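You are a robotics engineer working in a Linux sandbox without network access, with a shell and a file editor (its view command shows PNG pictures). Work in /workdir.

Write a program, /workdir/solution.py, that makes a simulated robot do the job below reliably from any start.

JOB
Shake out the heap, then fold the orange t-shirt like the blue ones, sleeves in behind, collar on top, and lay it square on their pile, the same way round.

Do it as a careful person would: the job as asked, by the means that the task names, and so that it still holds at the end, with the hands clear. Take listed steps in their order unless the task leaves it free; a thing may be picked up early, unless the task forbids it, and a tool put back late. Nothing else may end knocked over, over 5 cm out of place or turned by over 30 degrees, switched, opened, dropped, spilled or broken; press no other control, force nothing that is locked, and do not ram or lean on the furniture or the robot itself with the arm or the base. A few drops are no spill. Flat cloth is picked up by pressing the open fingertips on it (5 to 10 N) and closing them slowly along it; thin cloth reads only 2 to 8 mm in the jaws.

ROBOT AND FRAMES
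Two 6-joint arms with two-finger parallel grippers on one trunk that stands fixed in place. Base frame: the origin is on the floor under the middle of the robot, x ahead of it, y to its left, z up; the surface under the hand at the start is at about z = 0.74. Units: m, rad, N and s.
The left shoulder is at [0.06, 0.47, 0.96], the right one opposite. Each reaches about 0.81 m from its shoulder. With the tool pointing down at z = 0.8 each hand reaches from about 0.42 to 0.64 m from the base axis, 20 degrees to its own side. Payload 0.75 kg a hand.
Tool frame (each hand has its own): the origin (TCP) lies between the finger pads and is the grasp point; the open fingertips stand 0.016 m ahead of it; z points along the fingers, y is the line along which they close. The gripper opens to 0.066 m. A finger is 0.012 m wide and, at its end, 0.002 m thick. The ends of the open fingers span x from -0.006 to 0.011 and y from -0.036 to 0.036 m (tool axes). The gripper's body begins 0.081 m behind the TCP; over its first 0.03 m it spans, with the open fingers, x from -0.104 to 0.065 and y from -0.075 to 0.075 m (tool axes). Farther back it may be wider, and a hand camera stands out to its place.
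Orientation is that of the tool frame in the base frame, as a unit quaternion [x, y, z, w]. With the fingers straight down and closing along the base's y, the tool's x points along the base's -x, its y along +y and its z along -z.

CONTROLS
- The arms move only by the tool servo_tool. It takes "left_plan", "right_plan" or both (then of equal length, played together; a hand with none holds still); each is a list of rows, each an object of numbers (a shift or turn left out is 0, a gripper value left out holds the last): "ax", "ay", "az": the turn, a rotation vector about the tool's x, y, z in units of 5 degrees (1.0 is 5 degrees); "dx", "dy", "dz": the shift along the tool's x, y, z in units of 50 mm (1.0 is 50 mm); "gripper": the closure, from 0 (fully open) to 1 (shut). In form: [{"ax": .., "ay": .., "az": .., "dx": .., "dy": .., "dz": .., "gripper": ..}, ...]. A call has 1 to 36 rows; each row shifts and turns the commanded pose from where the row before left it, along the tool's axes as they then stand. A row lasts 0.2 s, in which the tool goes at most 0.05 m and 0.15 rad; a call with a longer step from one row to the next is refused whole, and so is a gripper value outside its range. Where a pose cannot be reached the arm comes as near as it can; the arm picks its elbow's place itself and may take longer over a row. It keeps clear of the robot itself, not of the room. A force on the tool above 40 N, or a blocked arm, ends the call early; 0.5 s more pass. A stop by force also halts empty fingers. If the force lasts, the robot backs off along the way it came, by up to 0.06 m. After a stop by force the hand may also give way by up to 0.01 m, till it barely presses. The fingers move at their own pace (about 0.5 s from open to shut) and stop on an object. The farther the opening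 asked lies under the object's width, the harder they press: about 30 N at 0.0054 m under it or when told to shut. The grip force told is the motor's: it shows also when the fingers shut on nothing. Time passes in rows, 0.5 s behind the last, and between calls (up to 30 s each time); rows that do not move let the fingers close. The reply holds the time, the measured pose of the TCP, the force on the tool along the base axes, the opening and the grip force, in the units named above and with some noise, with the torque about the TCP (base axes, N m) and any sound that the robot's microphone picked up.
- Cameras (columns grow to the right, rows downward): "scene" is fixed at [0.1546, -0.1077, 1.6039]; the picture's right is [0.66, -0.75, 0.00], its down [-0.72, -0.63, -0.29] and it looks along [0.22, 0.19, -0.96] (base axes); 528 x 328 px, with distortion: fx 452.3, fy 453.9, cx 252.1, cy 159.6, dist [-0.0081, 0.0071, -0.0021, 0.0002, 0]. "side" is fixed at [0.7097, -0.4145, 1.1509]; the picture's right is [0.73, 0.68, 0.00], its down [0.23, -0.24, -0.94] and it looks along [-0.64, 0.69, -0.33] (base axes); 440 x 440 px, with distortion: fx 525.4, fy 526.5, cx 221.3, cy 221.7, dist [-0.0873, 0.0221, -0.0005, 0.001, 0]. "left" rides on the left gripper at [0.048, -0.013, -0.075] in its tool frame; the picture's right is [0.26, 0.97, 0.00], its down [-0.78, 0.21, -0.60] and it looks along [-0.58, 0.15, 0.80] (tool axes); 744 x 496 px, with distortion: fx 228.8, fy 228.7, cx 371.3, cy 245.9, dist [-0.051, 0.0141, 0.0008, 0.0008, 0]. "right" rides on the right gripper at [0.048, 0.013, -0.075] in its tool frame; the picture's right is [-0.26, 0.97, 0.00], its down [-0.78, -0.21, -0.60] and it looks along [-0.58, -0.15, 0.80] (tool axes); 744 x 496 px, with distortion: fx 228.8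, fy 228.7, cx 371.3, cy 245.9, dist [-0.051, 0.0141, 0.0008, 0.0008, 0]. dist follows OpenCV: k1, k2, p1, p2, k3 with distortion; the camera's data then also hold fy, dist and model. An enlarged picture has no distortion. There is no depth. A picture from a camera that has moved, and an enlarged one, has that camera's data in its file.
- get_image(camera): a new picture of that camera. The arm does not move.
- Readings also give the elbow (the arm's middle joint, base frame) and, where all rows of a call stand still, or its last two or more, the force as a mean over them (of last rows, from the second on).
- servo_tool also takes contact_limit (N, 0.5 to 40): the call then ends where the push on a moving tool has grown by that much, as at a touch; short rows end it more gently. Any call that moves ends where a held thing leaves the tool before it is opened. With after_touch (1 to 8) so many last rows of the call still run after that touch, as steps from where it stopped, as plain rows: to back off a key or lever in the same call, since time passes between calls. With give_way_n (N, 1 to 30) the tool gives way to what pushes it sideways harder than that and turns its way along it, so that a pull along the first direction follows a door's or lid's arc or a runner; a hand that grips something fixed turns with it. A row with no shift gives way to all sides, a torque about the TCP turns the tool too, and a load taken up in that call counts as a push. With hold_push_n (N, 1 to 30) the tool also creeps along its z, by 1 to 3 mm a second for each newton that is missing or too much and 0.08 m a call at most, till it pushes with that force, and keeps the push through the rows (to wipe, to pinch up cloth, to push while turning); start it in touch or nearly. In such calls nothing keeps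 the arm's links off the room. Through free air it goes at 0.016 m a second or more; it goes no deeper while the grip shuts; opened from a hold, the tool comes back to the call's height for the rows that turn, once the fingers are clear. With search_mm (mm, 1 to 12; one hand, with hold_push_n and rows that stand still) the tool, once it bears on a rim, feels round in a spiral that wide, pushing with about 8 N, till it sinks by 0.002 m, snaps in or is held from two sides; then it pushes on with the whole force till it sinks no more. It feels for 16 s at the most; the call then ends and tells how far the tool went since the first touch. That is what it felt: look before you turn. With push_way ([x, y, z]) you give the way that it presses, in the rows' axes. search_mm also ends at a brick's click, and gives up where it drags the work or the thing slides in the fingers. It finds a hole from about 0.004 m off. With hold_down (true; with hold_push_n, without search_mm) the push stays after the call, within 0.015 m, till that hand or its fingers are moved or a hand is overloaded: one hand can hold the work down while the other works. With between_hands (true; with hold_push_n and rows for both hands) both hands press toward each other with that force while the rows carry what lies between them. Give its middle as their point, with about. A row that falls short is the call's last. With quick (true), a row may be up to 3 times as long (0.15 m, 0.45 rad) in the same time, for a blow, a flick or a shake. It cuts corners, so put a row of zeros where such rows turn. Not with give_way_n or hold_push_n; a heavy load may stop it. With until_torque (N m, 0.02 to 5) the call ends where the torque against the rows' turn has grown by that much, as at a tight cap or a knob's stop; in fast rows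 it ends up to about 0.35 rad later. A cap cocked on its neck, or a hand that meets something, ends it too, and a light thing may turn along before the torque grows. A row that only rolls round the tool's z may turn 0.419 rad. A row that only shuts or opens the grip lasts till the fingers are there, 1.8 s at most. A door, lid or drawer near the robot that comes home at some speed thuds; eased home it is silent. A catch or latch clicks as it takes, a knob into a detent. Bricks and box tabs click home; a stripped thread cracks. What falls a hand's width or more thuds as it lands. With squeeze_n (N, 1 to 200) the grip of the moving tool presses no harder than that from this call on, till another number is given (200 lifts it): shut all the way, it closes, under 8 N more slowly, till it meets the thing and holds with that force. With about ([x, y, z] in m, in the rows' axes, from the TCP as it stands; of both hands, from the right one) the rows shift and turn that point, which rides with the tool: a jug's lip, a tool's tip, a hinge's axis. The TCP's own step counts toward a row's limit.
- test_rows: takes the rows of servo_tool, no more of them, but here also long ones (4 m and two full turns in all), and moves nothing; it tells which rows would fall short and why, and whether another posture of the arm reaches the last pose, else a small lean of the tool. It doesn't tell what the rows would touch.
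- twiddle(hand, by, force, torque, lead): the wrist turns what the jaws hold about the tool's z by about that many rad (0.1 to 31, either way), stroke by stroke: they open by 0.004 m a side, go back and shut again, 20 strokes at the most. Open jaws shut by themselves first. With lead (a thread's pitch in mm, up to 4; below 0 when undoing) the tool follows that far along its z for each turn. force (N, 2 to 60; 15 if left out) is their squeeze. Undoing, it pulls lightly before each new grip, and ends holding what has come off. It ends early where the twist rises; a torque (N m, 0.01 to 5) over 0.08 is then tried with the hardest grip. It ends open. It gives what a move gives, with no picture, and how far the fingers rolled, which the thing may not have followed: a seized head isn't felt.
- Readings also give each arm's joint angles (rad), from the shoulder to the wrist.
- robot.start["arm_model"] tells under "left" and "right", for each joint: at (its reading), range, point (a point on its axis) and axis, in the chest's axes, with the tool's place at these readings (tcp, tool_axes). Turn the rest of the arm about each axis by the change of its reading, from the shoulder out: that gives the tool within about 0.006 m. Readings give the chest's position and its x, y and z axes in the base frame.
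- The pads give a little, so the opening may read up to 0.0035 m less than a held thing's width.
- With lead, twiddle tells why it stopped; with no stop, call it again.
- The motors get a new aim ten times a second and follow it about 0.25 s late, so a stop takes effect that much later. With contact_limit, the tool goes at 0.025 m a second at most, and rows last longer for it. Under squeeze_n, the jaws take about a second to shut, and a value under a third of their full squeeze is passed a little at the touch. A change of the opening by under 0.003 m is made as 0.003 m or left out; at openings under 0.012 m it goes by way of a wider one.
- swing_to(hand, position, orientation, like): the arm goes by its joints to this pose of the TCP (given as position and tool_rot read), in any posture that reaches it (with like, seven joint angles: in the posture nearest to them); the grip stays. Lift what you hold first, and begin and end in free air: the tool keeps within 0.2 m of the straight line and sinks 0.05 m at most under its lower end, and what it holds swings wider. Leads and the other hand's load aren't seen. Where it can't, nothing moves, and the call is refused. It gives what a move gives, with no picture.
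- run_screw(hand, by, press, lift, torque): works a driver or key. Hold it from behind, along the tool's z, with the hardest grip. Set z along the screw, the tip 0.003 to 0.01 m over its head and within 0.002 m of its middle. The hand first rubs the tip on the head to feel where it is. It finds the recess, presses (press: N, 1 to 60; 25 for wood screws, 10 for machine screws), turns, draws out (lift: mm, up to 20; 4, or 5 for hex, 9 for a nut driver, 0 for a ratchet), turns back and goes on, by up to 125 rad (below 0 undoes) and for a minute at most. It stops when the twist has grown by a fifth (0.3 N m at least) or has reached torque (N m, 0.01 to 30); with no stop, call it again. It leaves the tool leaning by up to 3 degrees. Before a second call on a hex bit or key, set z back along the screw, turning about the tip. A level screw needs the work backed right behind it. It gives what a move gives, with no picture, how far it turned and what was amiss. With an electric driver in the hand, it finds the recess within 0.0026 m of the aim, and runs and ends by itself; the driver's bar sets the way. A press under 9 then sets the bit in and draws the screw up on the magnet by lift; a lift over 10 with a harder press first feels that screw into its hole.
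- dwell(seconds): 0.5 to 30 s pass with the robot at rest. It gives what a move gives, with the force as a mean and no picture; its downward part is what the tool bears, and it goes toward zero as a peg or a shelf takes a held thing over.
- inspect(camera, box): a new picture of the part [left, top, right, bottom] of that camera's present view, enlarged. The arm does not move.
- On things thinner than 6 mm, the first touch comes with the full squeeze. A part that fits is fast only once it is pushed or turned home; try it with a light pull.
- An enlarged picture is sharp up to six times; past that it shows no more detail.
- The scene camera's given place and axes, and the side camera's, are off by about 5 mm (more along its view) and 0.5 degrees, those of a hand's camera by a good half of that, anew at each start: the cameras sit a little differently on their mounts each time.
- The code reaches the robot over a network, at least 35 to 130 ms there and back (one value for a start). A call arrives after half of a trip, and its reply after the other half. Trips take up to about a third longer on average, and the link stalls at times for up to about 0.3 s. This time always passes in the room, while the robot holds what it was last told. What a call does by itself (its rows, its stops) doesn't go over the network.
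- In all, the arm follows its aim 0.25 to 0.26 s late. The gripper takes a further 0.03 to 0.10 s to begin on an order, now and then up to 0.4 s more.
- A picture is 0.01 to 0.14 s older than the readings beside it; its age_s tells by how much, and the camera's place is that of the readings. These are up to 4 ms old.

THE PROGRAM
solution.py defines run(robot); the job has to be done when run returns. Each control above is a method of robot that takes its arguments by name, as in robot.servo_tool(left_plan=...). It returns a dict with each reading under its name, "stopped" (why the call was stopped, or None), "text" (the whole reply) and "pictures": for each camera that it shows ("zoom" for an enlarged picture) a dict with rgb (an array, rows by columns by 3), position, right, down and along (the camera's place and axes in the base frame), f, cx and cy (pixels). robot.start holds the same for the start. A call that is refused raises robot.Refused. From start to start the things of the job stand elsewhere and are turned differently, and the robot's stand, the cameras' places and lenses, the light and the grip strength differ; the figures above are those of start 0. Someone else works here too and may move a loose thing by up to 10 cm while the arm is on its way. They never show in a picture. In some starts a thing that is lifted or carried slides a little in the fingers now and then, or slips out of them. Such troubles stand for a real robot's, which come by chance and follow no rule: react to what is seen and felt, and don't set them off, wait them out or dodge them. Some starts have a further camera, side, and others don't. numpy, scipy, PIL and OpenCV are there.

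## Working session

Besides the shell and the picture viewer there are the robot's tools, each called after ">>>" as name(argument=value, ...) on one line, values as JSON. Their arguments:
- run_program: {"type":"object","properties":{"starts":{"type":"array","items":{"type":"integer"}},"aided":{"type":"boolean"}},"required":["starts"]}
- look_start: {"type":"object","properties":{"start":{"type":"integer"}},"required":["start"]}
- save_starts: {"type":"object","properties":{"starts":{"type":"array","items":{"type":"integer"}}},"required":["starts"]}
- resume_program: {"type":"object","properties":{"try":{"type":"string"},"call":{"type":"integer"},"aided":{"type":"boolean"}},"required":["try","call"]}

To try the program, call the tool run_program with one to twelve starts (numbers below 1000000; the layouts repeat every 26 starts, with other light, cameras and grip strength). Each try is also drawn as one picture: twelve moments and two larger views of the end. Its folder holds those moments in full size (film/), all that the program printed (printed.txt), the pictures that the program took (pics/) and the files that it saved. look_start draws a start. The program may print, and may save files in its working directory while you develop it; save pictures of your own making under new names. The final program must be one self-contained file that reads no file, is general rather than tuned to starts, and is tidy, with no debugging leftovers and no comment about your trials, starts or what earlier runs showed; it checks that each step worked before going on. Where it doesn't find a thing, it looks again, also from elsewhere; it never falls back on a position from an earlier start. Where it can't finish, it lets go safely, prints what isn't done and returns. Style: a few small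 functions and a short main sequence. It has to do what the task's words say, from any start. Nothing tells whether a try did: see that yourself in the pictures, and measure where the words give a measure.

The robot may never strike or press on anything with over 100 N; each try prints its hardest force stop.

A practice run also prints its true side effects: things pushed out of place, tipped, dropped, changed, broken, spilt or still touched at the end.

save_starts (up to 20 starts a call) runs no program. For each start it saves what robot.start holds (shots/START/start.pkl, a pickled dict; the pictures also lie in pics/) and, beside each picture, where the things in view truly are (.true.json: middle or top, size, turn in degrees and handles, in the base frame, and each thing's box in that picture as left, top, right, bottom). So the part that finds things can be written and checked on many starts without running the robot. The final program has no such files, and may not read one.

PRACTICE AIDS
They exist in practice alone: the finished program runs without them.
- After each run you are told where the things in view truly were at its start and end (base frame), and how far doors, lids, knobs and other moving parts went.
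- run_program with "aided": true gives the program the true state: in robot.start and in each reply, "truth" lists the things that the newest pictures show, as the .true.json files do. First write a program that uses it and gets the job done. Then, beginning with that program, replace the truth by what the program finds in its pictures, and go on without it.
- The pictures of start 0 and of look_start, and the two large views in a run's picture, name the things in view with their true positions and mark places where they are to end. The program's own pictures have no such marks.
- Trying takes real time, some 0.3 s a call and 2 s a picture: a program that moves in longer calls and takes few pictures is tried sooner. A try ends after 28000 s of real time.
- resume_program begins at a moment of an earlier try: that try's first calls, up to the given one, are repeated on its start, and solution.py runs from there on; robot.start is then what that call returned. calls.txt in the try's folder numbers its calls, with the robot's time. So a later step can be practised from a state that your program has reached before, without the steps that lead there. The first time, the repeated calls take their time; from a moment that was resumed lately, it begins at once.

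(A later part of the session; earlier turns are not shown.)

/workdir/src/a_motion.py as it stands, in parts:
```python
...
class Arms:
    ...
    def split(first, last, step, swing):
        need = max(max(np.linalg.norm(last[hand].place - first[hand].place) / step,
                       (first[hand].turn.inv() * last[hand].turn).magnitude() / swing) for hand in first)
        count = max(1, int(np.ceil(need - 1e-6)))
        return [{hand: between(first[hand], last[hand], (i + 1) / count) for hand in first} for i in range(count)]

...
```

```bash
cd /workdir; cat src/e_fold.py src/f_stack.py
```

```text
# ---------------------------------------------------------------- folding

STRIP = 0.158                # width after the sides are folded in; the last fold widens it a little
HOLD = 0.055                 # from the collar's top to where the hands take the strip


def turn_over(worker, ends, yaws):
    """Carry the held edge in an arc to these points, turning each hand by its yaw."""
    starts = {hand: worker.arms.tips(hand)[:2] for hand in HANDS}
    turns = {hand: worker.arms.aim[hand].turn for hand in HANDS}
    legs = []
    for share in np.linspace(0, 1, 9)[1:]:
        legs.append({})
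        for hand in HANDS:
            way = ends[hand] - starts[hand]
            height = 0.45 * np.linalg.norm(way) * np.sin(np.pi * share) + 0.016 * share
            turn = leaning(-way, 0.3 * share) * yawing(yaws[hand] * share) * turns[hand]
            legs[-1][hand] = tips_at(starts[hand] + way * (1 - np.cos(np.pi * share)) / 2, height, turn)
    worker.move(*legs)
    worker.check(HANDS)


def fold_near_side(worker, shirt):
    """Turn the flank that the hands hold over onto the back."""
    ends = {hand: shirt.point([held - STRIP, shirt.local(worker.arms.tips(hand)[:2])[1]])
            for hand, held in (("left", 0.178), ("right", 0.128))}
    turn_over(worker, ends, {"left": 0, "right": 0})
    worker.brush_off({hand: shirt.across for hand in HANDS})


def near_crease(chart, shirt):
    """The near side's outline as a line, across against along, and how far it strays from that line."""
    across, along = shirt.local(chart.outline).T
    chosen = (across < -0.04) & (along > 0.03) & (along < 0.36)
    if chosen.sum() < 30:
        raise Trouble("the shirt's near side is not in sight")
    line = np.poly1d(np.polyfit(along[chosen], across[chosen], 1))
    return line, np.abs(across - line(along))[chosen].max()


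def skew(turn, way):
    """The yaw that would make the jaws close along this way."""
    return (heading(way) - heading(turn.apply(Y)) + np.pi / 2) % np.pi - np.pi / 2


def smooth_out(worker, shirt):
    """Press on the far shoulder and the hem and draw the hands apart, which pulls the wrinkles out."""
    shirt = Shirt.find(worker.survey(), SPREAD, range(88, 120, 4))
    snap('near',shirt) #dev
    spots = {"left": shirt.point([0.075, 0.355]), "right": shirt.point([0.095, 0.05])}
    worker.sweep({hand: [spots[hand] + SIDE[hand] * way * shirt.along for way in (0, 0.012, 0.024)] for hand in HANDS}, np.zeros(3))
    worker.lift_off(HANDS)
    return shirt


def fold_far_side(worker, shirt):
    """Take the other sleeve and hem corner and turn them over onto the back."""
    chart = worker.survey()
    shirt = Shirt.find(chart, SPREAD, range(88, 120, 4))
    snap('smooth',shirt) #dev
    crease, stray = near_crease(chart, shirt)
    fits = [shirt.match(chart, Shirt.parts(*names, side=1)) for names in (["hem"], ["side"], ["shoulder", "sleeve", "cuff"])]
    say('fits',np.round(fits,2),round(stray,3),crease([0.03, 0.36]).round(3)) #dev
    expect(not chart.shows_print() and min(fits) > 0.45, "the shirt does not lie flat on its face")
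    expect(stray < 0.018 and np.abs(crease([0.03, 0.36]) + STRIP / 2).max() < 0.025, "the near side is not folded straight")
    up = shirt.way(unit([2, 1]))
    grasps = {"left": grasp_at("left", chart.tip(up, shirt.point(HALF_OUTLINE[4])), up, 50),
              "right": grasp_at("right", chart.edge(shirt.point([0.152, 0.018]), shirt.across, 0.04), shirt.across, 50)}
    worker.pinch(grasps)
    crease = near_crease(worker.glance(), shirt)[0]
    ends = {}
    for hand, width in (("left", STRIP + 0.006), ("right", STRIP)):
        across, along = shirt.local(grasps[hand].spot - 0.011 * grasps[hand].out)
        ends[hand] = worker.arms.tips(hand)[:2] + 2 * (crease(along) + width - across) * shirt.across
    turn_over(worker, ends, {hand: 2 * skew(grasps[hand].turn, shirt.across) for hand in HANDS})
    worker.brush_off({hand: -shirt.across for hand in HANDS})
    return shirt


def find_strip(worker, shirt):
    """The chart and outline of the shirt with both sides folded in."""
    chart = worker.survey()
    strip = Box(GRID[chart.cloth], shirt.angle)
    snap('strip',strip); say('strip',box(strip)) #dev
    expect(abs(strip.width - STRIP - 0.016) < 0.028 and abs(strip.length - LENGTH - 0.01) < 0.03 and strip.fill > 0.83
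           and not chart.shows_print(), "the sides are not folded in neatly")
    return chart, strip


def turn_strip(worker, shirt):
    """Slide the strip round so that its collar points at the robot."""
    strip = find_strip(worker, shirt)[1]
    goal = Frame([max(0.45, worker.near_edge + 0.22), -0.05], np.pi)
    worker.slide(strip, goal, {"left": [0, 0.12], "right": [0, -0.12]})
    return goal


def fold_across(worker, shirt):
    """Take the strip by both sides at its shoulders and turn the collar's half over onto the hem's."""
    chart, strip = find_strip(worker, shirt)
    grasps = {}
    for hand in HANDS:
        out = SIDE[hand] * strip.across
        spot = chart.edge(strip.point([SIDE[hand] * strip.width / 2, strip.length / 2 - HOLD]), out)
        grasps[hand] = Grasp(spot, out, from_aside(-out, 8))
    worker.pinch(grasps, inset=0.015, grip=0.25)
    middle = sum(worker.arms.aim[hand].place[:2] for hand in HANDS) / 2

    def leg(ahead, height, roll, tilt=70, swing=0.0):
        return {hand: Aim(at(middle - ahead * strip.along + width / 2 * grasps[hand].out, height),
                          yawing(swing * SIDE[hand]) * from_aside(-grasps[hand].out, tilt) * yawing(-SIDE[hand] * np.radians(roll)))
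                for hand in HANDS}
    back = BEAM + 0.09 - middle[0]
    width = worker.arms.gap() + 0.04
    say('gap',round(width,3)) #dev
    worker.move(leg(back / 2, 0.06, 5, 45), leg(back, 0.09, 40), leg(back + 0.03, 0.11, 80), leg(back + 0.10, 0.115, 115), leg(back + 0.19, 0.11, 135), step=0.03)
    worker.check(HANDS)
    hem = worker.glance().edge(strip.point([0, 0.08 - strip.length / 2]), -strip.along, 0.12)
    span = (middle - hem) @ strip.along + 0.055 - HOLD
    snap('half',strip) #dev
    worker.move(leg(span - 0.05, 0.09, 145, 66, 0.1), leg(span - 0.01, 0.055, 145, 60, 0.15), leg(span, 0.03, 145, 52, 0.15), step=0.03)
    worker.check(HANDS)
    worker.slip_out({hand: grasp.out for hand, grasp in grasps.items()})
    return Frame(strip.origin, strip.angle - np.pi)


# ---------------------------------------------------------------- stacking

DIAGONAL = unit([0.53, -0.85])               # the way in which a shirt drawn by its corner keeps square
SIGHT = np.array([-0.025, -0.035, 0.342])    # a point that the right hand's camera sees past the fingers (tool axes)
BITE = 0.018                                 # how far inside its edge the folded shirt is pinched
NUDGES = 4


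def look_down_on(worker, xy, lean=0.0):
    """The right hand's view of a point, with its fingers leaned to the left by this angle, and its wrist's axes."""
    for more in np.radians(range(0, 50, 3)):
        turn = leaning(at(xy) - shoulder("right"), more) * leaning(Y, lean) * down(0)
        place = at(xy, 0.02) - turn.apply(SIGHT)
        if room("right", place, turn) > 0.01:
            break
    worker.move({"right": Aim(place, turn, 0.0)}, step=0.09, quick=True)
    worker.move({"right": Aim()})
    return worker.view("right"), wrist_axes("right", worker.arms.pose("right"))


def true_look(worker, xy):
    """The right hand's view of a point, corrected for the wrist's errors."""
    view, axes = look_down_on(worker, xy)
    return view.turned(worker.wrist_errors @ axes)


def near_corner(view, pile):
    """Where a view shows the pile's right side and near end to meet."""
    across, along = pile.local(GRID[biggest(morph(view.read(GRID, 0.035) == BLUE, cv2.MORPH_OPEN, 3))]).T
    side = across[np.abs(along + pile.length / 2 - 0.045) < 0.012]
    end = along[np.abs(across - pile.width / 2 + 0.05) < 0.02]
    if not len(side) or not len(end):
        raise Trouble("the pile is not where it was seen")
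    return pile.point([side.max(), end.min()])


def find_pile(worker):
    """The outline of the folded shirts, its length running toward their collars, and how far off it the fingertips find them."""
    scene = worker.view("scene")
    for xy in ((0.47, -0.48), (0.62, -0.25), (0.45, -0.7)):
        blue = biggest(Chart([look_down_on(worker, xy)[0], scene], 0.03).labels == BLUE)
        if blue.sum() * CELL ** 2 > 0.02:
            break
    else:
        raise Trouble("the pile is not in sight")
    views, axes = zip(*[look_down_on(worker, GRID[blue].mean(0), lean) for lean in (0.44, -0.44, 0)][::-1])
    worker.wrist_errors, board = wrist_errors(views, axes)
    view = views[0].turned(worker.wrist_errors @ axes[0])
    pile = Box(GRID[biggest(view.read(GRID, 0.03) == BLUE)], 0)
    top(view,pile,0.04); say('PILE',box(pile),'board',board.origin.round(3),np.degrees(board.angle).round(1),np.degrees(worker.wrist_errors).round(1)) #dev
    corner, turn = near_corner(view, pile), down(pile.angle)
    worker.move({"right": tips_at(corner + pile.way([0.013, 0.035]), PILE + 0.05, turn)}, step=0.09, quick=True)
    worker.move({"right": Aim()})
    drift = near_corner(worker.view("right"), pile) - corner
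    say('drift',drift.round(3)) #dev
    worker.rise(["right"], 0.1)
    if np.linalg.norm(drift) > 0.035:
        raise Trouble("the pile is not where it was seen")
    return pile, drift


def neat(chart, packet, pile, slack):
    """Whether the folded shirt is a full rectangle of the pile's size, with its front on top."""
    return max(abs(packet.width - pile.width), abs(packet.length - pile.length)) < slack and packet.fill > 0.78 and chart.shows_print()


def find_packet(worker, xy, angle):
    """The outline of the folded shirt near this point, which has to be of the pile's size, and its near right corner."""
    chart = Chart([true_look(worker, xy)], 0.018)
    packet = Box(GRID[chart.cloth], angle)
    snap('packet',packet); truth(packet); say('packet',box(packet)) #dev
    expect(neat(chart, packet, worker.pile, 0.03), "the shirt is not folded neatly")
    return packet, chart.tip(packet.way([1, -1]))


def bring_near(worker, packet):
    """Slide the folded shirt to beyond the pile's far left corner, as far ahead as the arm reaches."""
    pile, spot = worker.pile, np.array([0.0, -0.02])
    places = [pile.point([-0.125 - packet.width / 2, ahead]) for ahead in np.arange(0.30, 0.0, -0.01)]
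    place = next((xy for xy in places if np.linalg.norm(xy + pile.way(spot) - shoulder("right")[:2]) < 0.715), places[-1])
    goal = Frame(place, pile.angle - 0.8 * max(0, heading(pile.origin - place) - heading(pile.way(DIAGONAL))))
    worker.slide(packet, goal, {"right": spot})
    say('goal',pile.local(goal.origin).round(3),np.degrees(goal.angle-pile.angle).round(1)) #dev
    return goal


def take_corner(worker, packet, corner):
    """Pinch all layers of the folded shirt's corner; gives the held point in the shirt's frame."""
    out = packet.way(unit([1, -1]))
    worker.pinch({"right": Grasp(corner, out, leaning(-out, 0.2) * down(heading(out) + np.pi / 2))}, inset=BITE, grip=0.25)
    say('held',packet.local(corner - BITE * out).round(3),packet.local(worker.arms.tips("right")[:2]).round(3)) #dev
    return packet.local(corner - BITE * out)


def set_down(worker, end, out):
    """Lower the held edge onto the pile at this point, let go of it and leave outward."""
    end, turn = end - worker.lag("right")[:2], worker.arms.aim["right"].turn
    worker.move({"right": tips_at(end, PILE + 0.016, turn)}, step=0.02)
    worker.check(["right"])
    worker.move({"right": Aim(grip=0.5)})
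    worker.move(*[{"right": tips_at(end + way * out, PILE + height, turn)} for way, height in ((0.02, 0.03), (0.03, 0.1))], step=0.025)


def draw_over(worker, packet, end):
    """Draw the held corner to this point, so that the shirt goes along its diagonal up over the pile's corner."""
    pile, way = worker.pile, worker.pile.way(DIAGONAL)
    first, aside = (end - worker.arms.tips("right")[:2]) @ np.array([way, leftward(way)]).T
    yaw = heading(packet.way([1, -1])) - np.clip(packet.angle - pile.angle + 0.8 * aside / first, -0.3, 0.3)
    turn = leaning(-toward(yaw), 0.35) * down(yaw + np.pi / 2)

    def leg(before, height):
        swerve = aside * max(0, before - 0.15) / (first - 0.15)
        return {"right": tips_at(end - before * way - swerve * leftward(way), PILE + height, turn)}
    say('first %.3f aside %.3f askew %.1f yaw %.1f'%(first,aside,np.degrees(packet.angle-pile.angle),np.degrees(yaw-heading(packet.way([1,-1]))))) #dev
    worker.rise(["right"], 0.04)
    worker.move(leg(first - 0.04, 0.06), leg(0.25, 0.08), leg(0.15, 0.075), leg(0.04, 0.04), step=0.025)
    set_down(worker, end, way)


def stack(worker, shirt):
    """Take the folded shirt by a corner and draw it onto the pile."""
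    middle = Box(GRID[worker.survey().cloth], shirt.angle).origin
    worker.pile, drift = find_pile(worker)
    goal = bring_near(worker, find_packet(worker, middle, shirt.angle)[0])
    packet, corner = find_packet(worker, goal.origin, goal.angle)
    held = take_corner(worker, packet, corner)
    try:
        draw_over(worker, packet, worker.pile.point(held + [0.0, 0.003]) + drift)
    except Trouble as trouble:
        raise Untidy(trouble) from None


def pulls(chart, packet, pile):
    """Points of the shirt's edge that can be drawn outward to their places on the pile.

    Each comes with the turn that this gives the shirt, the way out of the shirt there and the way to its place.
    """
    half = np.array([packet.width, packet.length]) / 2
    for out in np.array([[1, 0], [0, 1], [-1, 0], [0, -1]]):
        for aside in np.linspace(-1, 1, 5):
            spot = chart.edge(packet.point(half * out + aside * (half - 0.04) * leftward(out)), packet.way(out))
            held = packet.local(spot) - BITE * out
            pull = pile.point(held) - packet.point(held)
            on_pile = (np.abs(pile.local(packet.point(held))) < [pile.width / 2 - 0.012, pile.length / 2 - 0.012]).all()
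            if on_pile and unit(pull) @ unit(packet.way(held)) > 0.25 and unit(pull) @ packet.way(out) > 0.35:
                yield leftward(packet.way(held)) @ pull / (held @ held + half @ half / 3), spot, packet.way(out), pull


def nudge(worker, yaw, spot, out, pull):
    """Pinch the edge of the shirt that lies on the pile and draw it a little way."""
    worker.pinch({"right": grasp_at("right", spot, out)._replace(level=PILE)}, inset=BITE, grip=0.25)
    start, turn = worker.arms.tips("right")[:2], worker.arms.aim["right"].turn
    worker.move({"right": tips_at(start, PILE + 0.025, turn)},
                {"right": tips_at(start + 0.7 * pull, PILE + 0.03, yawing(yaw) * turn)}, step=0.015)
    set_down(worker, start + pull, out)


def square_up(worker, _):
    """Look at the shirt on the pile and draw at its edges till they lie on the pile's."""
    pile = worker.pile
    for left in reversed(range(NUDGES + 1)):
        view = true_look(worker, pile.origin)
        chart = Chart([view], PILE + 0.015)
        packet = Box(GRID[chart.cloth], pile.angle)
        askew, shift = packet.angle - pile.angle, np.linalg.norm(packet.origin - pile.origin)
        ends = np.percentile(pile.local(GRID[chart.cloth]), [0.5, 99.5], axis=0)
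        off = np.abs(ends - np.outer([-0.5, 0.5], [pile.width - 0.006, pile.length - 0.006])).max()
        say('END',box(packet),'off',pile.local(packet.origin).round(3),'turn %.1f'%np.degrees(askew),'edges %.3f'%off); top(view,pile,PILE+0.015,'end'); truth(pile) #dev
        expect(shift < 0.09 and neat(chart, packet, pile, 0.045), "the shirt has not got onto the pile")
        choices = sorted(pulls(chart, packet, pile), key=lambda choice: abs(askew + choice[0]))
        if not left or not choices or shift + 0.15 * abs(askew) < 0.019 and off < 0.018:
            break
        say('nudge yaw %.1f'%np.degrees(choices[0][0]),packet.local(choices[0][1]).round(3),(pile.local(pile.origin+choices[0][3])).round(3)) #dev
        nudge(worker, *choices[0])
    expect(off < 0.023 and abs(askew) < 0.13 and neat(chart, packet, pile, 0.025), "the shirt does not lie square on the pile")


def clear_pile(worker, _):
    """Lift the shirt off the pile again if it lies on it."""
    if worker.pile is None:
        return
    worker.retire()
    chart = Chart([true_look(worker, worker.pile.origin)], PILE + 0.01)
    over = (np.abs(worker.pile.local(GRID)) < [worker.pile.width / 2 - 0.03, worker.pile.length / 2 - 0.03]).all(-1)
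    depth = np.where(over, -chart.distance, -1)
    if depth.max() > 0.015:
        middle, out = GRID[np.unravel_index(depth.argmax(), depth.shape)], -worker.pile.along
        spot = chart.edge(middle, out, 0.2)
        worker.pinch({"right": grasp_at("right", middle, out)._replace(spot=spot, level=PILE + 0.003)}, np.linalg.norm(spot - middle))
        bring_over(worker, "right")
```

```bash
cd /workdir; cat src/b_sight.py; cat snaps sum sc; cat dev/hooks.py dev/f1.py mk mkfinal
```

```text
# ---------------------------------------------------------------- seeing

UNKNOWN, GREEN, WOOD, ORANGE, BLUE, WHITE = range(6)
HUES = np.array([[0.03, 0.04], [-0.16, 0.14], [0.23, 0.34], [0.46, 0.50], [-0.25, -0.36]], "f4")  # ln R/G, ln G/B
CELL = 0.0025
CORNER = np.array([0.10, -0.90])
GRID = CORNER + CELL * np.stack(np.mgrid[:380, :640], -1)

# Half of the flat shirt's outline (across from its middle, along from its hem), from the hem to the neck.
HALF_OUTLINE = np.array([[0, 0], [0.152, 0], [0.158, 0.245], [0.192, 0.238], [0.245, 0.322],
                         [0.14, 0.380], [0.053, 0.425], [0.03, 0.413], [0, 0.410]])
PARTS = ("hem", "side", "underarm", "cuff", "sleeve", "shoulder", "neck", "neck")
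LENGTH = 0.425


def morph(mask, how, size):
    kernel = cv2.getStructuringElement(cv2.MORPH_ELLIPSE, (size, size))
    return cv2.morphologyEx(mask.astype("u1"), how, kernel) > 0


def biggest(mask):
    """The largest blob of a mask, with its holes filled."""
    blob = np.zeros(mask.shape, "u1")
    contours = cv2.findContours(mask.astype("u1"), cv2.RETR_EXTERNAL, cv2.CHAIN_APPROX_NONE)[0]
    if contours:
        cv2.drawContours(blob, [max(contours, key=cv2.contourArea)], 0, 1, -1)
    return blob > 0


def rim(inside, outside, reach=5):
    """The border cells of one mask that lie next to another."""
    return inside & ~morph(inside, cv2.MORPH_ERODE, 3) & morph(outside, cv2.MORPH_DILATE, reach)


def sample(field, xy):
    """A field over the table's grid, read at points."""
    cells = ((np.asarray(xy) - CORNER) / CELL).reshape(-1, 2).T
    return map_coordinates(field.astype("f4"), cells, order=1, mode="nearest").reshape(np.shape(xy)[:-1])


def colours(rgb):
    """A label for each pixel, from its hue after balancing on the table's green."""
    smooth = cv2.GaussianBlur(rgb.astype("f4"), (0, 0), 0.8) + 4
    hue, light = np.log(smooth[..., :2] / smooth[..., 1:]), smooth.max(-1)
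    green = (hue[..., 0] - 0.8 * hue[..., 1] < -0.15) & (hue[..., 1] > -0.05) & (light > 60)
    if green.mean() > 0.02:
        hue += HUES[GREEN] - np.median(hue[green], axis=0)
    labels = ((hue[..., None, :] - HUES) ** 2).sum(-1).argmin(-1).astype("u1")
    blend = morph(labels == ORANGE, cv2.MORPH_DILATE, 5) & ~morph(labels == WOOD, cv2.MORPH_OPEN, 5)
    labels[blend & (hue[..., 0] > 0.2)] = ORANGE
    labels[light < 45] = UNKNOWN
    if green.any():
        labels[(labels == UNKNOWN) & (light > 0.9 * np.median(light[green]))] = WHITE
    return labels


class View:
    """One picture, labelled, with the geometry of its camera."""

    def __init__(self, picture):
        self.labels = colours(picture["rgb"])
        self.place = np.array(picture["position"])
        self.axes = np.array([picture["right"], picture["down"], picture["along"]])
        self.lens = np.array([[picture["f"], 0, picture["cx"]],
                              [0, picture.get("fy", picture["f"]), picture["cy"]], [0, 0, 1]])
        self.distortion = np.array(picture.get("dist", [0] * 5), float)

    def rays(self, mask, most=400):
        """Directions of up to so many of a mask's pixels."""
        pixels = np.argwhere(mask)[:, ::-1].astype(float)
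        if not len(pixels):
            return np.zeros((0, 3))
        pixels = pixels[::1 + len(pixels) // most, None]
        seen = cv2.undistortPoints(pixels, self.lens, self.distortion)[:, 0]
        rays = np.c_[seen, np.ones(len(seen))] @ self.axes
        return rays[rays[:, 2] < -0.3 * np.linalg.norm(rays, axis=1)]

    def land(self, rays, height):
        """Where rays meet the level at this height over the table."""
        return (self.place + rays * ((TABLE + height - self.place[2]) / rays[:, 2:]))[:, :2]

    def read(self, xy, height):
        """The labels seen at points of the level at this height."""
        seen = (np.concatenate([xy, np.full(xy.shape[:-1] + (1,), TABLE + height)], -1) - self.place) @ self.axes.T
        slant = seen[..., :2] / np.maximum(seen[..., 2:], 1e-3)
        square = np.minimum((slant ** 2).sum(-1, keepdims=True), 9)
        k1, k2 = self.distortion[:2]
        pixels = (slant * (1 + k1 * square + k2 * square ** 2) * self.lens.diagonal()[:2] + self.lens[:2, 2])
        pixels = np.clip(pixels, -9, 9999).astype("f4")
        return cv2.remap(self.labels, pixels[..., 0], pixels[..., 1], cv2.INTER_NEAREST)

    def turned(self, turn):
        """The same picture from a camera turned by this rotation vector."""
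        view = copy.copy(self)
        view.axes = Rotation.from_rotvec(turn).apply(self.axes)
        return view


class Chart:
    """The table from above, pieced together from views; earlier views count first."""

    def __init__(self, views, height=0.004):
        self.labels = np.zeros(GRID.shape[:2], "u1")
        for view in views:
            fresh = view.read(GRID, height)
            vacant = morph(np.isin(self.labels, (UNKNOWN, WHITE)), cv2.MORPH_OPEN, 7) & (fresh != UNKNOWN)
            self.labels[vacant] = fresh[vacant]
        self.table = self.labels == GREEN
        self.cloth = biggest(morph(morph(self.labels == ORANGE, cv2.MORPH_OPEN, 3), cv2.MORPH_CLOSE, 3)) & ~self.table
        self.hidden = morph(np.isin(self.labels, (UNKNOWN, WHITE)) & ~self.cloth, cv2.MORPH_OPEN, 9)
        self.outline = GRID[rim(self.cloth, self.table, 7)]
        outside = cv2.distanceTransform((~self.cloth).astype("u1"), cv2.DIST_L2, 5)
        inside = cv2.distanceTransform(self.cloth.astype("u1"), cv2.DIST_L2, 5)
        self.distance = CELL * np.where(self.cloth, 0.5 - inside, outside - 0.5)

    def area(self):
        return self.cloth.sum() * CELL ** 2

    def blind_side(self):
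        """0 if the cloth's outline is seen all round, else 1 or -1 as more of it is missed on the left or right."""
        blind = GRID[rim(self.cloth, self.hidden)]
        return 0 if len(blind) < 5 else 1 if blind[:, 1].mean() > 0 else -1

    def sees(self, xy):
        """Which of these points lie clear of what is hidden."""
        return sample(morph(self.hidden, cv2.MORPH_DILATE, 9), xy) < 0.1

    def near_edge(self):
        """Where the table begins in front of the robot."""
        ahead = morph(self.table | self.cloth, cv2.MORPH_OPEN, 9) & (np.abs(GRID[..., 1]) < 0.25)
        return np.median(GRID[ahead.argmax(0), 0, 0][ahead.any(0)])

    def shows_print(self):
        inner = self.distance < -0.01
        return (inner & np.isin(self.labels, (BLUE, WHITE))).sum() * CELL ** 2 > 6e-4

    def tip(self, way, near=None):
        """The point of the cloth's outline that lies farthest in this direction, of all or of those near a point."""
        outline = self.outline if near is None else self.outline[np.linalg.norm(self.outline - near, axis=1) < 0.06]
        expect(len(outline) > 9, "the shirt is not where it should be")
        score = outline @ unit(way)
        best = outline[score > score.max() - 0.004]
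        return best[np.argmin(np.linalg.norm(best - best.mean(0), axis=1))]

    def edge(self, point, way, span=0.08):
        """Where the cloth ends on the line from a point in this direction."""
        line = point + np.arange(-span, span, 0.001)[:, None] * way
        covered = np.nonzero(sample(self.distance, line) < 0)[0]
        expect(len(covered), "the shirt is not where it should be")
        return line[covered[-1]]


def register(view, chart, guess):
    """The turn of a hand camera that lays the cloth's outline in its view onto a chart's."""
    rays = view.rays(rim(biggest(view.labels == ORANGE), view.labels == GREEN, 7))
    turn = guess
    for scale in (0.015, 0.005, 0.003):
        shared = rays[chart.sees(view.land(Rotation.from_rotvec(turn).apply(rays), 0.004))] if len(rays) else rays
        if len(shared) < 40:
            break

        def misfit(trial):
            spots = view.land(Rotation.from_rotvec(trial).apply(shared), 0.004)
            return np.r_[(sample(chart.distance, spots) + 0.001) / scale, (trial - guess) / 0.03]
        turn = least_squares(misfit, turn, loss="cauchy", x_scale=0.01, jac=slopes(misfit)).x
    return turn


def slopes(function, step=1e-3):
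    """A Jacobian by differences that are wide enough for gridded fields."""
    return lambda x: np.stack([(function(x + d) - function(x - d)) / (2 * step) for d in step * np.eye(len(x))], 1)


def pattern():
    """Points along the flat shirt's outline, their outward normals and their parts' names."""
    points, normals, names = [], [], []
    for first, last, name in zip(HALF_OUTLINE, HALF_OUTLINE[1:], PARTS):
        count = int(np.linalg.norm(last - first) / 0.006)
        for mirror in ([1, 1], [-1, 1]):
            points += [(first + (last - first) * (i + 0.5) / count) * mirror for i in range(count)]
            normals += [-leftward(unit(last - first)) * mirror] * count
            names += [name] * count
    return np.array(points), np.array(normals), np.array(names)


class Frame:
    """A place and a direction on the table; local points are (to the right, along)."""

    def __init__(self, origin, angle):
        self.origin, self.angle = np.array(origin, float), angle
        self.along = toward(angle)
        self.across = -leftward(self.along)

    def way(self, local):
        return np.asarray(local) @ np.array([self.across, self.along])

    def point(self, local):
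        return self.origin + self.way(local)

    def local(self, xy):
        return (xy - self.origin) @ np.array([self.across, self.along]).T


class Box(Frame):
    """The rectangle round some cells of the grid, square to their midline, which runs nearly along a given direction."""

    def __init__(self, points, angle):
        if len(points) < 200:
            raise Trouble("nothing is seen to measure")
        middle, _, turn = cv2.minAreaRect(points.astype("f4"))
        rough = Frame(middle, angle + (np.radians(turn) - angle + np.pi / 4) % (np.pi / 2) - np.pi / 4)
        across, along = rough.local(points).T
        waist = np.abs(along) < 0.33 * np.ptp(along)
        super().__init__(middle, rough.angle - np.polyfit(along[waist], across[waist], 1)[0])
        local = self.local(points)
        self.origin = self.point((local.min(0) + local.max(0)) / 2)
        self.width, self.length = np.ptp(local, axis=0) + CELL
        self.fill = len(points) * CELL ** 2 / (self.width * self.length)


class Shirt(Frame):
    """Where the flat shirt's pattern lies on the table."""
    POINTS, NORMALS, NAMES = pattern()

    @classmethod
    def parts(cls, *names, side=0):
        """A mask of the pattern's points: these parts on both sides, or on the right (1) or left (-1) one."""
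        return np.isin(cls.NAMES, names) & (cls.POINTS[:, 0] * side >= 0)

    def match(self, chart, chosen, slack=0.012):
        """The share of the chosen outline, as far as it is in sight, along which the cloth really ends."""
        points, out = self.point(self.POINTS[chosen]), slack * self.way(self.NORMALS[chosen])
        seen = chart.sees(points)
        ends = (sample(chart.distance, points - out) < 0) & (sample(chart.distance, points + out) > 0)
        return (ends & seen).sum() / max(seen.sum(), 0.6 * len(seen))

    def refined(self, chart, chosen):
        seen = chart.sees(self.point(self.POINTS[chosen]))

        def misfit(trial):
            return seen * sample(chart.distance, Shirt(trial[:2], trial[2]).point(self.POINTS[chosen])) / 0.003
        found = least_squares(misfit, [*self.origin, self.angle], loss="cauchy", x_scale=0.01, jac=slopes(misfit)).x
        return Shirt(found[:2], found[2])

    @classmethod
    def find(cls, chart, chosen, angles=range(0, 360, 4)):
        """The place where the chosen outline fits the cloth's best."""
        middle = cls.POINTS[chosen].mean(0)
        sign = cv2.resize((np.clip(-chart.distance / 0.01, -1, 1) * ~chart.hidden).astype("f4"), None, fx=0.5, fy=0.5)
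        best = (-np.inf, None)
        for angle in np.radians(angles):
            trial, kernel = cls([0, 0], angle), np.zeros((141, 141), "f4")
            for depth in (-0.01, 0.01):
                cells = np.round(trial.way(cls.POINTS[chosen] + depth * cls.NORMALS[chosen] - middle) / (2 * CELL))
                np.add.at(kernel, tuple(cells.astype(int).T + 70), -np.sign(depth))
            score = cv2.filter2D(sign, -1, kernel, borderType=cv2.BORDER_REPLICATE)
            row, column = np.unravel_index(score.argmax(), score.shape)
            if score.max() > best[0]:
                best = (score.max(), cls(GRID[2 * row, 2 * column] - trial.way(middle), angle))
        return best[1].refined(chart, chosen)


def board_rays(view):
    """Rays to the outline of the board under the pile."""
    blue = biggest(view.labels == BLUE)
    blob = biggest(morph(np.isin(view.labels, (WOOD, BLUE, ORANGE)), cv2.MORPH_CLOSE, 5) & morph(blue, cv2.MORPH_DILATE, 81))
    bare = morph(view.labels == WOOD, cv2.MORPH_DILATE, 3) & ~morph(view.labels == BLUE, cv2.MORPH_DILATE, 5)
    return view.rays(rim(blob, view.labels == GREEN) & bare)


def wrist_axes(hand, pose):
    """The axes about which the errors of the wrist's joints turn the hand."""
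    forearm, tool = arm_angles(hand, pose.place, pose.turn)[1].apply(Z), pose.turn.apply(Z)
    return np.array([forearm, tool, unit(np.cross(forearm, tool))])


def wrist_errors(views, axes):
    """The errors of the wrist's joints with which these views all show the pile's board as one rectangle, and its frame."""
    rays = [board_rays(view) for view in views]
    if min(map(len, rays)) < 60:
        raise Trouble("the pile's board is not in sight")

    def misfit(trial):
        spots = np.vstack([view.land(Rotation.from_rotvec(trial[5:] @ joints).apply(seen), 0.006)
                           for view, seen, joints in zip(views, rays, axes)])
        outside = (np.abs(Frame(trial[:2], trial[2]).local(spots)) - trial[3:5]).max(1)
        return np.r_[outside / 0.002, trial[5:] / [0.02, 0.02, 0.003]]
    middle, size, turn = cv2.minAreaRect(views[0].land(rays[0], 0.006).astype("f4"))
    found = [*middle, np.radians(turn), size[1] / 2, size[0] / 2, 0, 0, 0]
    for loss, scale in (("soft_l1", 3), ("cauchy", 1)):
        found = least_squares(misfit, found, loss=loss, f_scale=scale, x_scale=0.01).x
    return found[5:], Frame(found[:2], found[2])
#!/usr/bin/env python3
# snaps RUN tags(comma; tag or tag:index) [size] [starts] : one column per start, one row per tag
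import sys,glob,cv2,numpy as np
run=sys.argv[1]; tags=sys.argv[2].split(','); S=int(sys.argv[3]) if len(sys.argv)>3 else 300
ds=sorted(glob.glob(f'/workdir/runs/{run}_*'),key=lambda d:int(d.split('start')[-1]))
if len(sys.argv)>4: ds=[d for d in ds if d.split('start')[-1] in sys.argv[4].split(',')]
per=max(1,min(len(ds),2000//S)); rows=[]
for k in range(0,len(ds),per):
  for tag in tags:
    name,_,i=tag.partition(':'); row=[]
    for d in ds[k:k+per]:
        fs=sorted(glob.glob(d+(f'/{name}_*.png' if name in('top','end') else f'/snap_*_{name}.png')))
        try: f=fs[int(i or -1)]; im=cv2.resize(cv2.imread(f),(S,S),interpolation=cv2.INTER_AREA); cv2.putText(im,d.split('start')[-1]+' '+f.split('/')[-1][4:-4],(2,12),0,.42,(0,255,255))
        except IndexError: im=np.zeros((S,S,3),'u1')
        row.append(im)
    rows.append(np.hstack(row+[row[0]*0]*(per-len(row))))
cv2.imwrite('/workdir/t.png',np.vstack(rows))
#!/bin/bash
date; for d in $(ls -d /workdir/runs/$1_*); do echo "== $d"; grep -E "${2:-TROUBLE|!!|^END|^drift|^first|^held|GUARD|^flank|^top|^strip|^packet}" $d/log.txt | head -40 | sed -E 's/ [lr]:\[.*!!/ !!/' | cut -c1-140; grep -A12 Traceback $d/printed.txt | tail -5; done
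#!/usr/bin/env python3
# sc RUN starts [first] [n] [W] : scene pictures
import sys,glob,cv2,numpy as np
run=sys.argv[1]; a=int(sys.argv[3]) if len(sys.argv)>3 else 0; n=int(sys.argv[4]) if len(sys.argv)>4 else 6; W=int(sys.argv[5]) if len(sys.argv)>5 else 330; rows=[]
for s in sys.argv[2].split(','):
    d=f'/workdir/runs/{run}_start{s}'; ims=[]
    for f in sorted(glob.glob(d+'/pics/*scene.png'))[a:a+n]:
        im=cv2.imread(f); im=cv2.resize(im,(W,int(W*328/528)),interpolation=cv2.INTER_AREA); cv2.putText(im,s+' '+f.split('/')[-1][:3],(2,12),0,.45,(0,255,255)); ims.append(im)
    if ims: rows.append(np.hstack(ims))
W=max(r.shape[1] for r in rows)
cv2.imwrite('/workdir/t.png',np.vstack([np.pad(r,((0,0),(0,W-r.shape[1]),(0,0))) for r in rows]))


import time, sys
LOG=open('log.txt','w'); T0=time.time(); COUNT=[0]
def say(*a): print(*a,file=LOG,flush=True)
def _caller():
    f=sys._getframe(2); n=[]
    while f and len(n)<2:
        if f.f_code.co_name not in('move','play','wrapped','<lambda>'): n.append(f.f_code.co_name)
        f=f.f_back
    return '<'.join(n)
_play=Arms.play
GUARD=[1900]
def guard():
    if time.time()-T0>GUARD[0] or CALLS[0]>1200: say('GUARD'); raise SystemExit
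def wrapped(s,poses,quick):
    guard()
    err=''
    try: _play(s,poses,quick)
    except Trouble as e: err='!! '+str(e); raise
    finally:
        r=s.readings; CALLS[0]+=1
        say(f"{CALLS[0]} [{_caller()}] t={r['time']:.1f}",*[f"{h[0]}:{np.round(r[h+'_position'],3).tolist()} e={np.round((s.pose(h).place-poses[-1][h].place)*1000).astype(int).tolist()} o={r[h+'_opening']*1000:.1f} F={r[h+'_ft_force']}" for h in poses[0]],err)
Arms.play=wrapped; CALLS=[0]; TRUTH={}
def _view(s,camera):
    guard()
    r=s.robot.get_image(camera=camera); CALLS[0]+=1
    for t in sorted(r.get('truth') or [],key=lambda t:(t.get('centre') or [0,0,0])[2]): TRUTH[t['name']]=t
    return View(r['pictures'][camera])
Worker.view=_view
_survey=Worker.survey
def _sv(s,*a,**k):
    c=_survey(s,*a,**k); say('  survey: area %.3f print %s blind %d cam'%(c.area(),c.shows_print(),c.blind_side()),{h:np.round(np.degrees(v),1).tolist() for h,v in s.camera_turn.items()},'real %.0f'%(time.time()-T0)); return c
Worker.survey=_sv
def note(c,shirt=None,marks=()):
    cv2.imwrite('chart_%03d.png'%CALLS[0],draw_chart(c,shirt,marks))
_es=Worker.edge_shift
def _e(s,h,g):
    v=_es(s,h,g); say('  edge shift',h,round(v@g.out*1000),round(v@leftward(g.out)*1000),'spot',np.round(g.spot,3),'lean',round(np.degrees(np.arccos(min(1,-g.turn.apply(Z)[2])))),'off',round(np.degrees(np.arccos(min(1,abs(g.turn.apply(Y)[:2]@g.out)))))); return v
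Worker.edge_shift=_e
np.set_printoptions(suppress=True,linewidth=200)
def begin(robot):
    if 'time' not in robot.start: robot.start.update(robot.servo_tool(left_plan=[{}]))
    return Worker(robot)
_gl=Worker.glance
def _g(s):
    return _gl(s)
Worker.glance=_g
def box(b): return np.round([*b.origin,np.degrees(b.angle),b.width,b.length,b.fill],3).tolist()
def profile(chart, shirt):
    for side in (1,-1):
        try: say('  profile',side,[round(1000*abs(shirt.local(chart.edge(shirt.point([side*0.1,v]),side*shirt.across,0.2))[0])) for v in np.arange(0.02,0.40,0.04)])
        except Trouble: say('  profile fails')
def expect(fact,complaint):
    if not fact: say('  NO:',complaint); raise Untidy(complaint)
_vi=View.__init__
def _vinit(s,p): _vi(s,p); s.rgb=p['rgb']
View.__init__=_vinit
def top(view,frame,height,name='top'):
    g=np.stack(np.meshgrid(np.arange(-.17,.17,.00075),np.arange(.17,-.17,-.00075)),-1); v=copy.copy(view); out=[]
    for c in (2,1,0):
        v.labels=np.ascontiguousarray(view.rgb[...,c]); out.append(v.read(frame.point(g),height))
    im=cv2.GaussianBlur(np.dstack(out),(0,0),0.9); P=lambda a,b:(int((a+.17)/.00075),int((.17-b)/.00075))
    cv2.rectangle(im,P(-.0945,.1145),P(.0945,-.1145),(0,255,255),1)
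    for d in (-.025,.025): cv2.rectangle(im,P(-.0945-d,.1145+d),P(.0945+d,-.1145-d),(255,255,255),1)
    cv2.imwrite('%s_%03d.png'%(name,CALLS[0]),im)
_ci=Chart.__init__; LAST=[None]
def _cinit(s,views,*a): _ci(s,views,*a); LAST[0]=list(views)
Chart.__init__=_cinit
def snap(tag,frame):
    mid=frame.point([0,0.21]) if isinstance(frame,Shirt) else frame.origin; f=Frame(mid,frame.angle)
    R=0.16 if tag in('packet','moved') else 0.27; k=2*R/360
    g=f.point(np.stack(np.meshgrid(np.arange(360)*k-R,R-np.arange(360)*k),-1)); im=np.zeros((360,360,3),'u1')
    for view in LAST[0]:
        v=copy.copy(view); out=[]
        for c in (2,1,0):
            v.labels=np.maximum(1,cv2.resize(view.rgb[...,c],None,fx=3,fy=3,interpolation=cv2.INTER_CUBIC)); v.lens=view.lens*3+[[0,0,1],[0,0,1],[0,0,0]]; out.append(v.read(g,0.018 if R<0.2 else 0.004))
        hole=im.max(-1)==0; im[hole]=np.dstack(out)[hole]
    P=lambda p:(int((p[0]+R)/k),int((R-p[1])/k))
    if isinstance(frame,Shirt):
        for p in Shirt.POINTS[::2]: cv2.circle(im,P(p-[0,0.21]),0,(255,255,0),-1)
        for x in(-.087,.087): cv2.line(im,P((x,-.27)),P((x,-.23)),(0,255,255)); cv2.line(im,P((x,.27)),P((x,.22)),(0,255,255))
    elif tag in('packet','moved'): cv2.rectangle(im,P((-.0945,.1145)),P((.0945,-.1145)),(0,255,255),1)
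    else: cv2.rectangle(im,P((-.09,.2125)),P((.09,-.2125)),(0,255,255),1)
    cv2.imwrite('snap_%03d_%s.png'%(CALLS[0],tag),im)
def truth(frame):
    t=TRUTH.get('orange t-shirt')
    if t: say('  truth neck',frame.local(np.array(t['neck'][:2])).round(3),'own',[frame.local(np.array(p[:2])).round(3).tolist() for p in t['own_corners']],'top',t['top_z'],'RECT',*[rect(TRUTH[k]) for k in ('orange t-shirt','folded blue t-shirt') if k in TRUTH])
def profile(chart, box):
    for side in (-1,1):
        try: say('  profile',side,[round(1000*abs(box.local(chart.edge(box.point([side*0.08,v]),side*box.across,0.08))[0])) for v in np.arange(-0.18,0.19,0.045)])
        except Trouble: say('  profile fails')
def watch(w,target):
    place=np.array([0.42,-0.02,1.13]); way=unit(at(target,0.03)-place)
    turn=leaning(way,np.arccos(-way[2]))*down(np.pi/2)
    w.move({'left':Aim(place,turn,0.0)},step=0.09,quick=True)
    w.eye=w.view('left')
def peek(w,xy,size=0.26,height=0.04):
    v=w.eye; s=v.axes@(at(xy,height)-v.place); c=v.lens[:2,2]+s[:2]/s[2]*v.lens[0,0]; r=size/s[2]*v.lens[0,0]
    w.robot.inspect(camera='left',box=[int(np.clip(k,0,m)) for k,m in zip([*(c-r),*(c+r)],(743,495,743,495))]); CALLS[0]+=1

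def rect(t):
    if 'corners' not in t: return {k:v for k,v in t.items() if k not in('box','name')}
    return np.round(t['corners'],3)[:,:2].tolist()
ROUNDS=3
GUARD[0]=1900
#!/bin/bash
cd /workdir; cat src/[a-z]_*.py dev/draw.py dev/hooks.py "$@" > solution.py; python3 -m py_compile solution.py; date
#!/bin/bash
cd /workdir; cat src/[a-z]_*.py | grep -v '#dev$' > solution.py; python3 -m py_compile solution.py; python3 -m pyflakes solution.py 2>/dev/null; grep -nE "\b(say|snap|note|top|box|truth|peek|watch)\(" solution.py; wc -l solution.py; date
```

```bash
cd /workdir; for s in 84 85 86; do echo == $s; grep -E 'STEP|TROUBLE|!!|^END|^nudge|^first|GUARD|^flank|^hem|^order|^strip|^packet|^seen|^fits|^spread|^diag' runs/066_start$s/printed.txt | cut -c1-160 | head -70; ls runs/066_start$s | head -50; done
```

```text
== 84
calls.txt
film
film.png
log.txt
pics
printed.txt
snap_045_flank.png
snap_052_flank.png
snap_069_spread.png
snap_074_near.png
snap_080_smooth.png
snap_081_hem.png
snap_122_flank.png
snap_126_hem.png
snap_154_flank.png
solution.py
== 85
calls.txt
film
film.png
log.txt
pics
printed.txt
snap_046_flank.png
snap_062_spread.png
snap_068_near.png
snap_075_smooth.png
snap_087_strip.png
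snap_096_strip.png
snap_105_half.png
snap_132_packet.png
snap_140_packet.png
solution.py
top_125.png
== 86
calls.txt
film
film.png
log.txt
pics
printed.txt
snap_045_flank.png
snap_051_hem.png
snap_084_flank.png
snap_100_spread.png
snap_104_flank.png
snap_120_spread.png
snap_125_near.png
snap_131_smooth.png
snap_132_hem.png
snap_162_flank.png
snap_178_spread.png
snap_182_flank.png
snap_199_spread.png
snap_204_near.png
snap_210_smooth.png
solution.py
```

```bash
cd /workdir; ./sum 066 'STEP|TROUBLE|!!|^END|^nudge|^first|GUARD|^flank|^hem|^order|^strip|^packet|^seen|^fits|^spread|^diag' | awk '/start84/,/start87/' | head -130
python3 - <<'E'
import cv2,glob,numpy as np
rows=[]
fs=[]
for s in (84,86):
    fs+= [(s,f) for f in sorted(glob.glob(f'/workdir/runs/066_start{s}/snap_*.png'))]
ims=[]
for s,f in fs:
    im=cv2.resize(cv2.imread(f),(320,320)); cv2.putText(im,f'{s} '+f.split('/')[-1][5:-4],(2,12),0,.45,(0,255,255)); ims.append(im)
while len(ims)%6: ims.append(ims[0]*0)
cv2.imwrite('/workdir/t.png',np.vstack([np.hstack(ims[i:i+6]) for i in range(0,len(ims),6)]))
E
```

```text
== /workdir/runs/066_start84
STEP clear_pile 2 t=2
STEP shake_out 2 t=2
order ['left', 'right', 'left'] [0. 1.]
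diagonal 0.442
STEP lay_flat 42 t=68
flank 0.7 1.0 115 [-0.083 -0.003]
TROUBLE the right hand has not got the hem's corner
STEP lay_flat 49 t=76
flank 0.7 1.0 121 [-0.083 -0.2  ]
seen 0.89 [ 0.466 -0.235]
spread [ 0.444 -0.252] 93 0.74 False [array([-0.18 ,  0.356]), array([-0.092,  0.003])]
STEP smooth_out 72 t=109
STEP fold_far_side 78 t=116
fits [0.64 0.45 0.76] 0.005 [-0.063 -0.073]
TROUBLE the shirt does not lie flat on its face
STEP clear_pile 80 t=118
STEP shake_out 80 t=118
hem 0.85 146 [0.66 0.07]
order ['left', 'right'] [0.89 0.45]
diagonal 0.529
STEP lay_flat 119 t=179
flank 0.37 0.26 54 [0.124 0.051]
TROUBLE the shirt has not fallen open
STEP clear_pile 125 t=185
STEP shake_out 125 t=185
hem 0.85 171 [0.59 0.2 ]
order ['left', 'right'] [0.89 0.45]
diagonal 0.432
STEP lay_flat 151 t=227
flank 0.5 0.89 119 [-0.166  0.173]
TROUBLE the shirt has not fallen open
== /workdir/runs/066_start85
STEP clear_pile 2 t=2
STEP shake_out 2 t=2
order ['left', 'right', 'left'] [0. 1.]
diagonal 0.51
STEP lay_flat 43 t=67
flank 0.86 0.89 44 [0.128 0.046]
seen 0.33 [ 0.479 -0.235]
spread [ 0.479 -0.235] 104 0.52 False [array([-0.135,  0.371]), array([-0.114,  0.013])]
STEP smooth_out 65 t=100
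STEP fold_far_side 72 t=107
fits [0.96 0.92 0.59] 0.003 [-0.082 -0.06 ]
STEP turn_strip 85 t=121
strip [0.43, -0.042, 107.596, 0.178, 0.438, 0.892]
STEP fold_across 92 t=133
strip [0.499, -0.048, 178.631, 0.19, 0.449, 0.863]
102 [pinch<fold_across] t=141.0 !! stopped in row 1 (right hand): the force on the tool passed its limit at 40 N (the readings are from afte
STEP stack 108 t=152
packet [0.52, -0.038, 6.908, 0.215, 0.218, 0.859]
packet [0.765, -0.295, -7.821, 0.211, 0.215, 0.8]
TROUBLE the shirt is not folded neatly
STEP clear_pile 141 t=184
STEP shake_out 144 t=187
order ['left', 'right', 'left'] [0. 1.]
TROUBLE the shirt is not where it should be
STEP clear_pile 176 t=237
STEP shake_out 179 t=239
order ['left', 'right', 'left'] [0. 1.]
TROUBLE the left hand gets no hold of the shirt
STEP shake_out 209 t=265
order ['left', 'right', 'left'] [0. 1.]
TROUBLE the left hand gets no hold of the shirt
STEP shake_out 240 t=289
order ['left', 'right', 'left'] [0. 1.]
TROUBLE the left hand gets no hold of the shirt
STEP shake_out 270 t=313
order ['left', 'right', 'left'] [0. 1.]
TROUBLE the left hand gets no hold of the shirt
== /workdir/runs/066_start86
STEP clear_pile 2 t=2
STEP shake_out 2 t=2
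order ['left', 'right', 'left'] [0. 1.]
diagonal 0.436
STEP lay_flat 42 t=65
flank 0.54 0.32 53 [0.13  0.067]
TROUBLE the shirt has not fallen open
STEP clear_pile 48 t=71
STEP shake_out 48 t=71
hem 0.73 132 [0.5  0.04]
order ['left', 'right'] [0.89 0.45]
diagonal 0.523
STEP lay_flat 81 t=113
flank 0.86 0.84 50 [0.159 0.024]
seen 0.7 [ 0.466 -0.235]
spread [ 0.419 -0.243] 96 0.77 True [array([-0.135,  0.353]), array([-0.065, -0.006])]
TROUBLE the shirt does not lie flat on its face
STEP lay_flat 103 t=145
flank 0.83 0.42 95 [ 0.015 -0.112]
seen 0.74 [ 0.466 -0.235]
spread [ 0.451 -0.229] 106 0.91 False [array([-0.111,  0.346]), array([-0.096,  0.017])]
STEP smooth_out 123 t=175
STEP fold_far_side 129 t=182
fits [0.24 0.95 0.92] 0.003 [-0.073 -0.072]
TROUBLE the shirt does not lie flat on its face
STEP clear_pile 131 t=183
STEP shake_out 131 t=183
hem 0.98 107 [ 0.6  -0.19]
order ['right', 'left'] [ 1.25 -0.66]
diagonal 0.52
STEP lay_flat 159 t=223
flank 0.66 1.0 55 [0.166 0.037]
seen 0.72 [ 0.466 -0.235]
spread [ 0.448 -0.226] 103 0.79 True [array([-0.124,  0.354]), array([-0.094, -0.012])]
TROUBLE the shirt does not lie flat on its face
STEP lay_flat 181 t=256
flank 0.72 0.47 101 [-0.026 -0.121]
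seen 0.71 [ 0.466 -0.235]
spread [ 0.437 -0.239] 107 0.7 False [array([-0.084,  0.372]), array([-0.082,  0.006])]
STEP smooth_out 202 t=288
== /workdir/runs/066_start87
```

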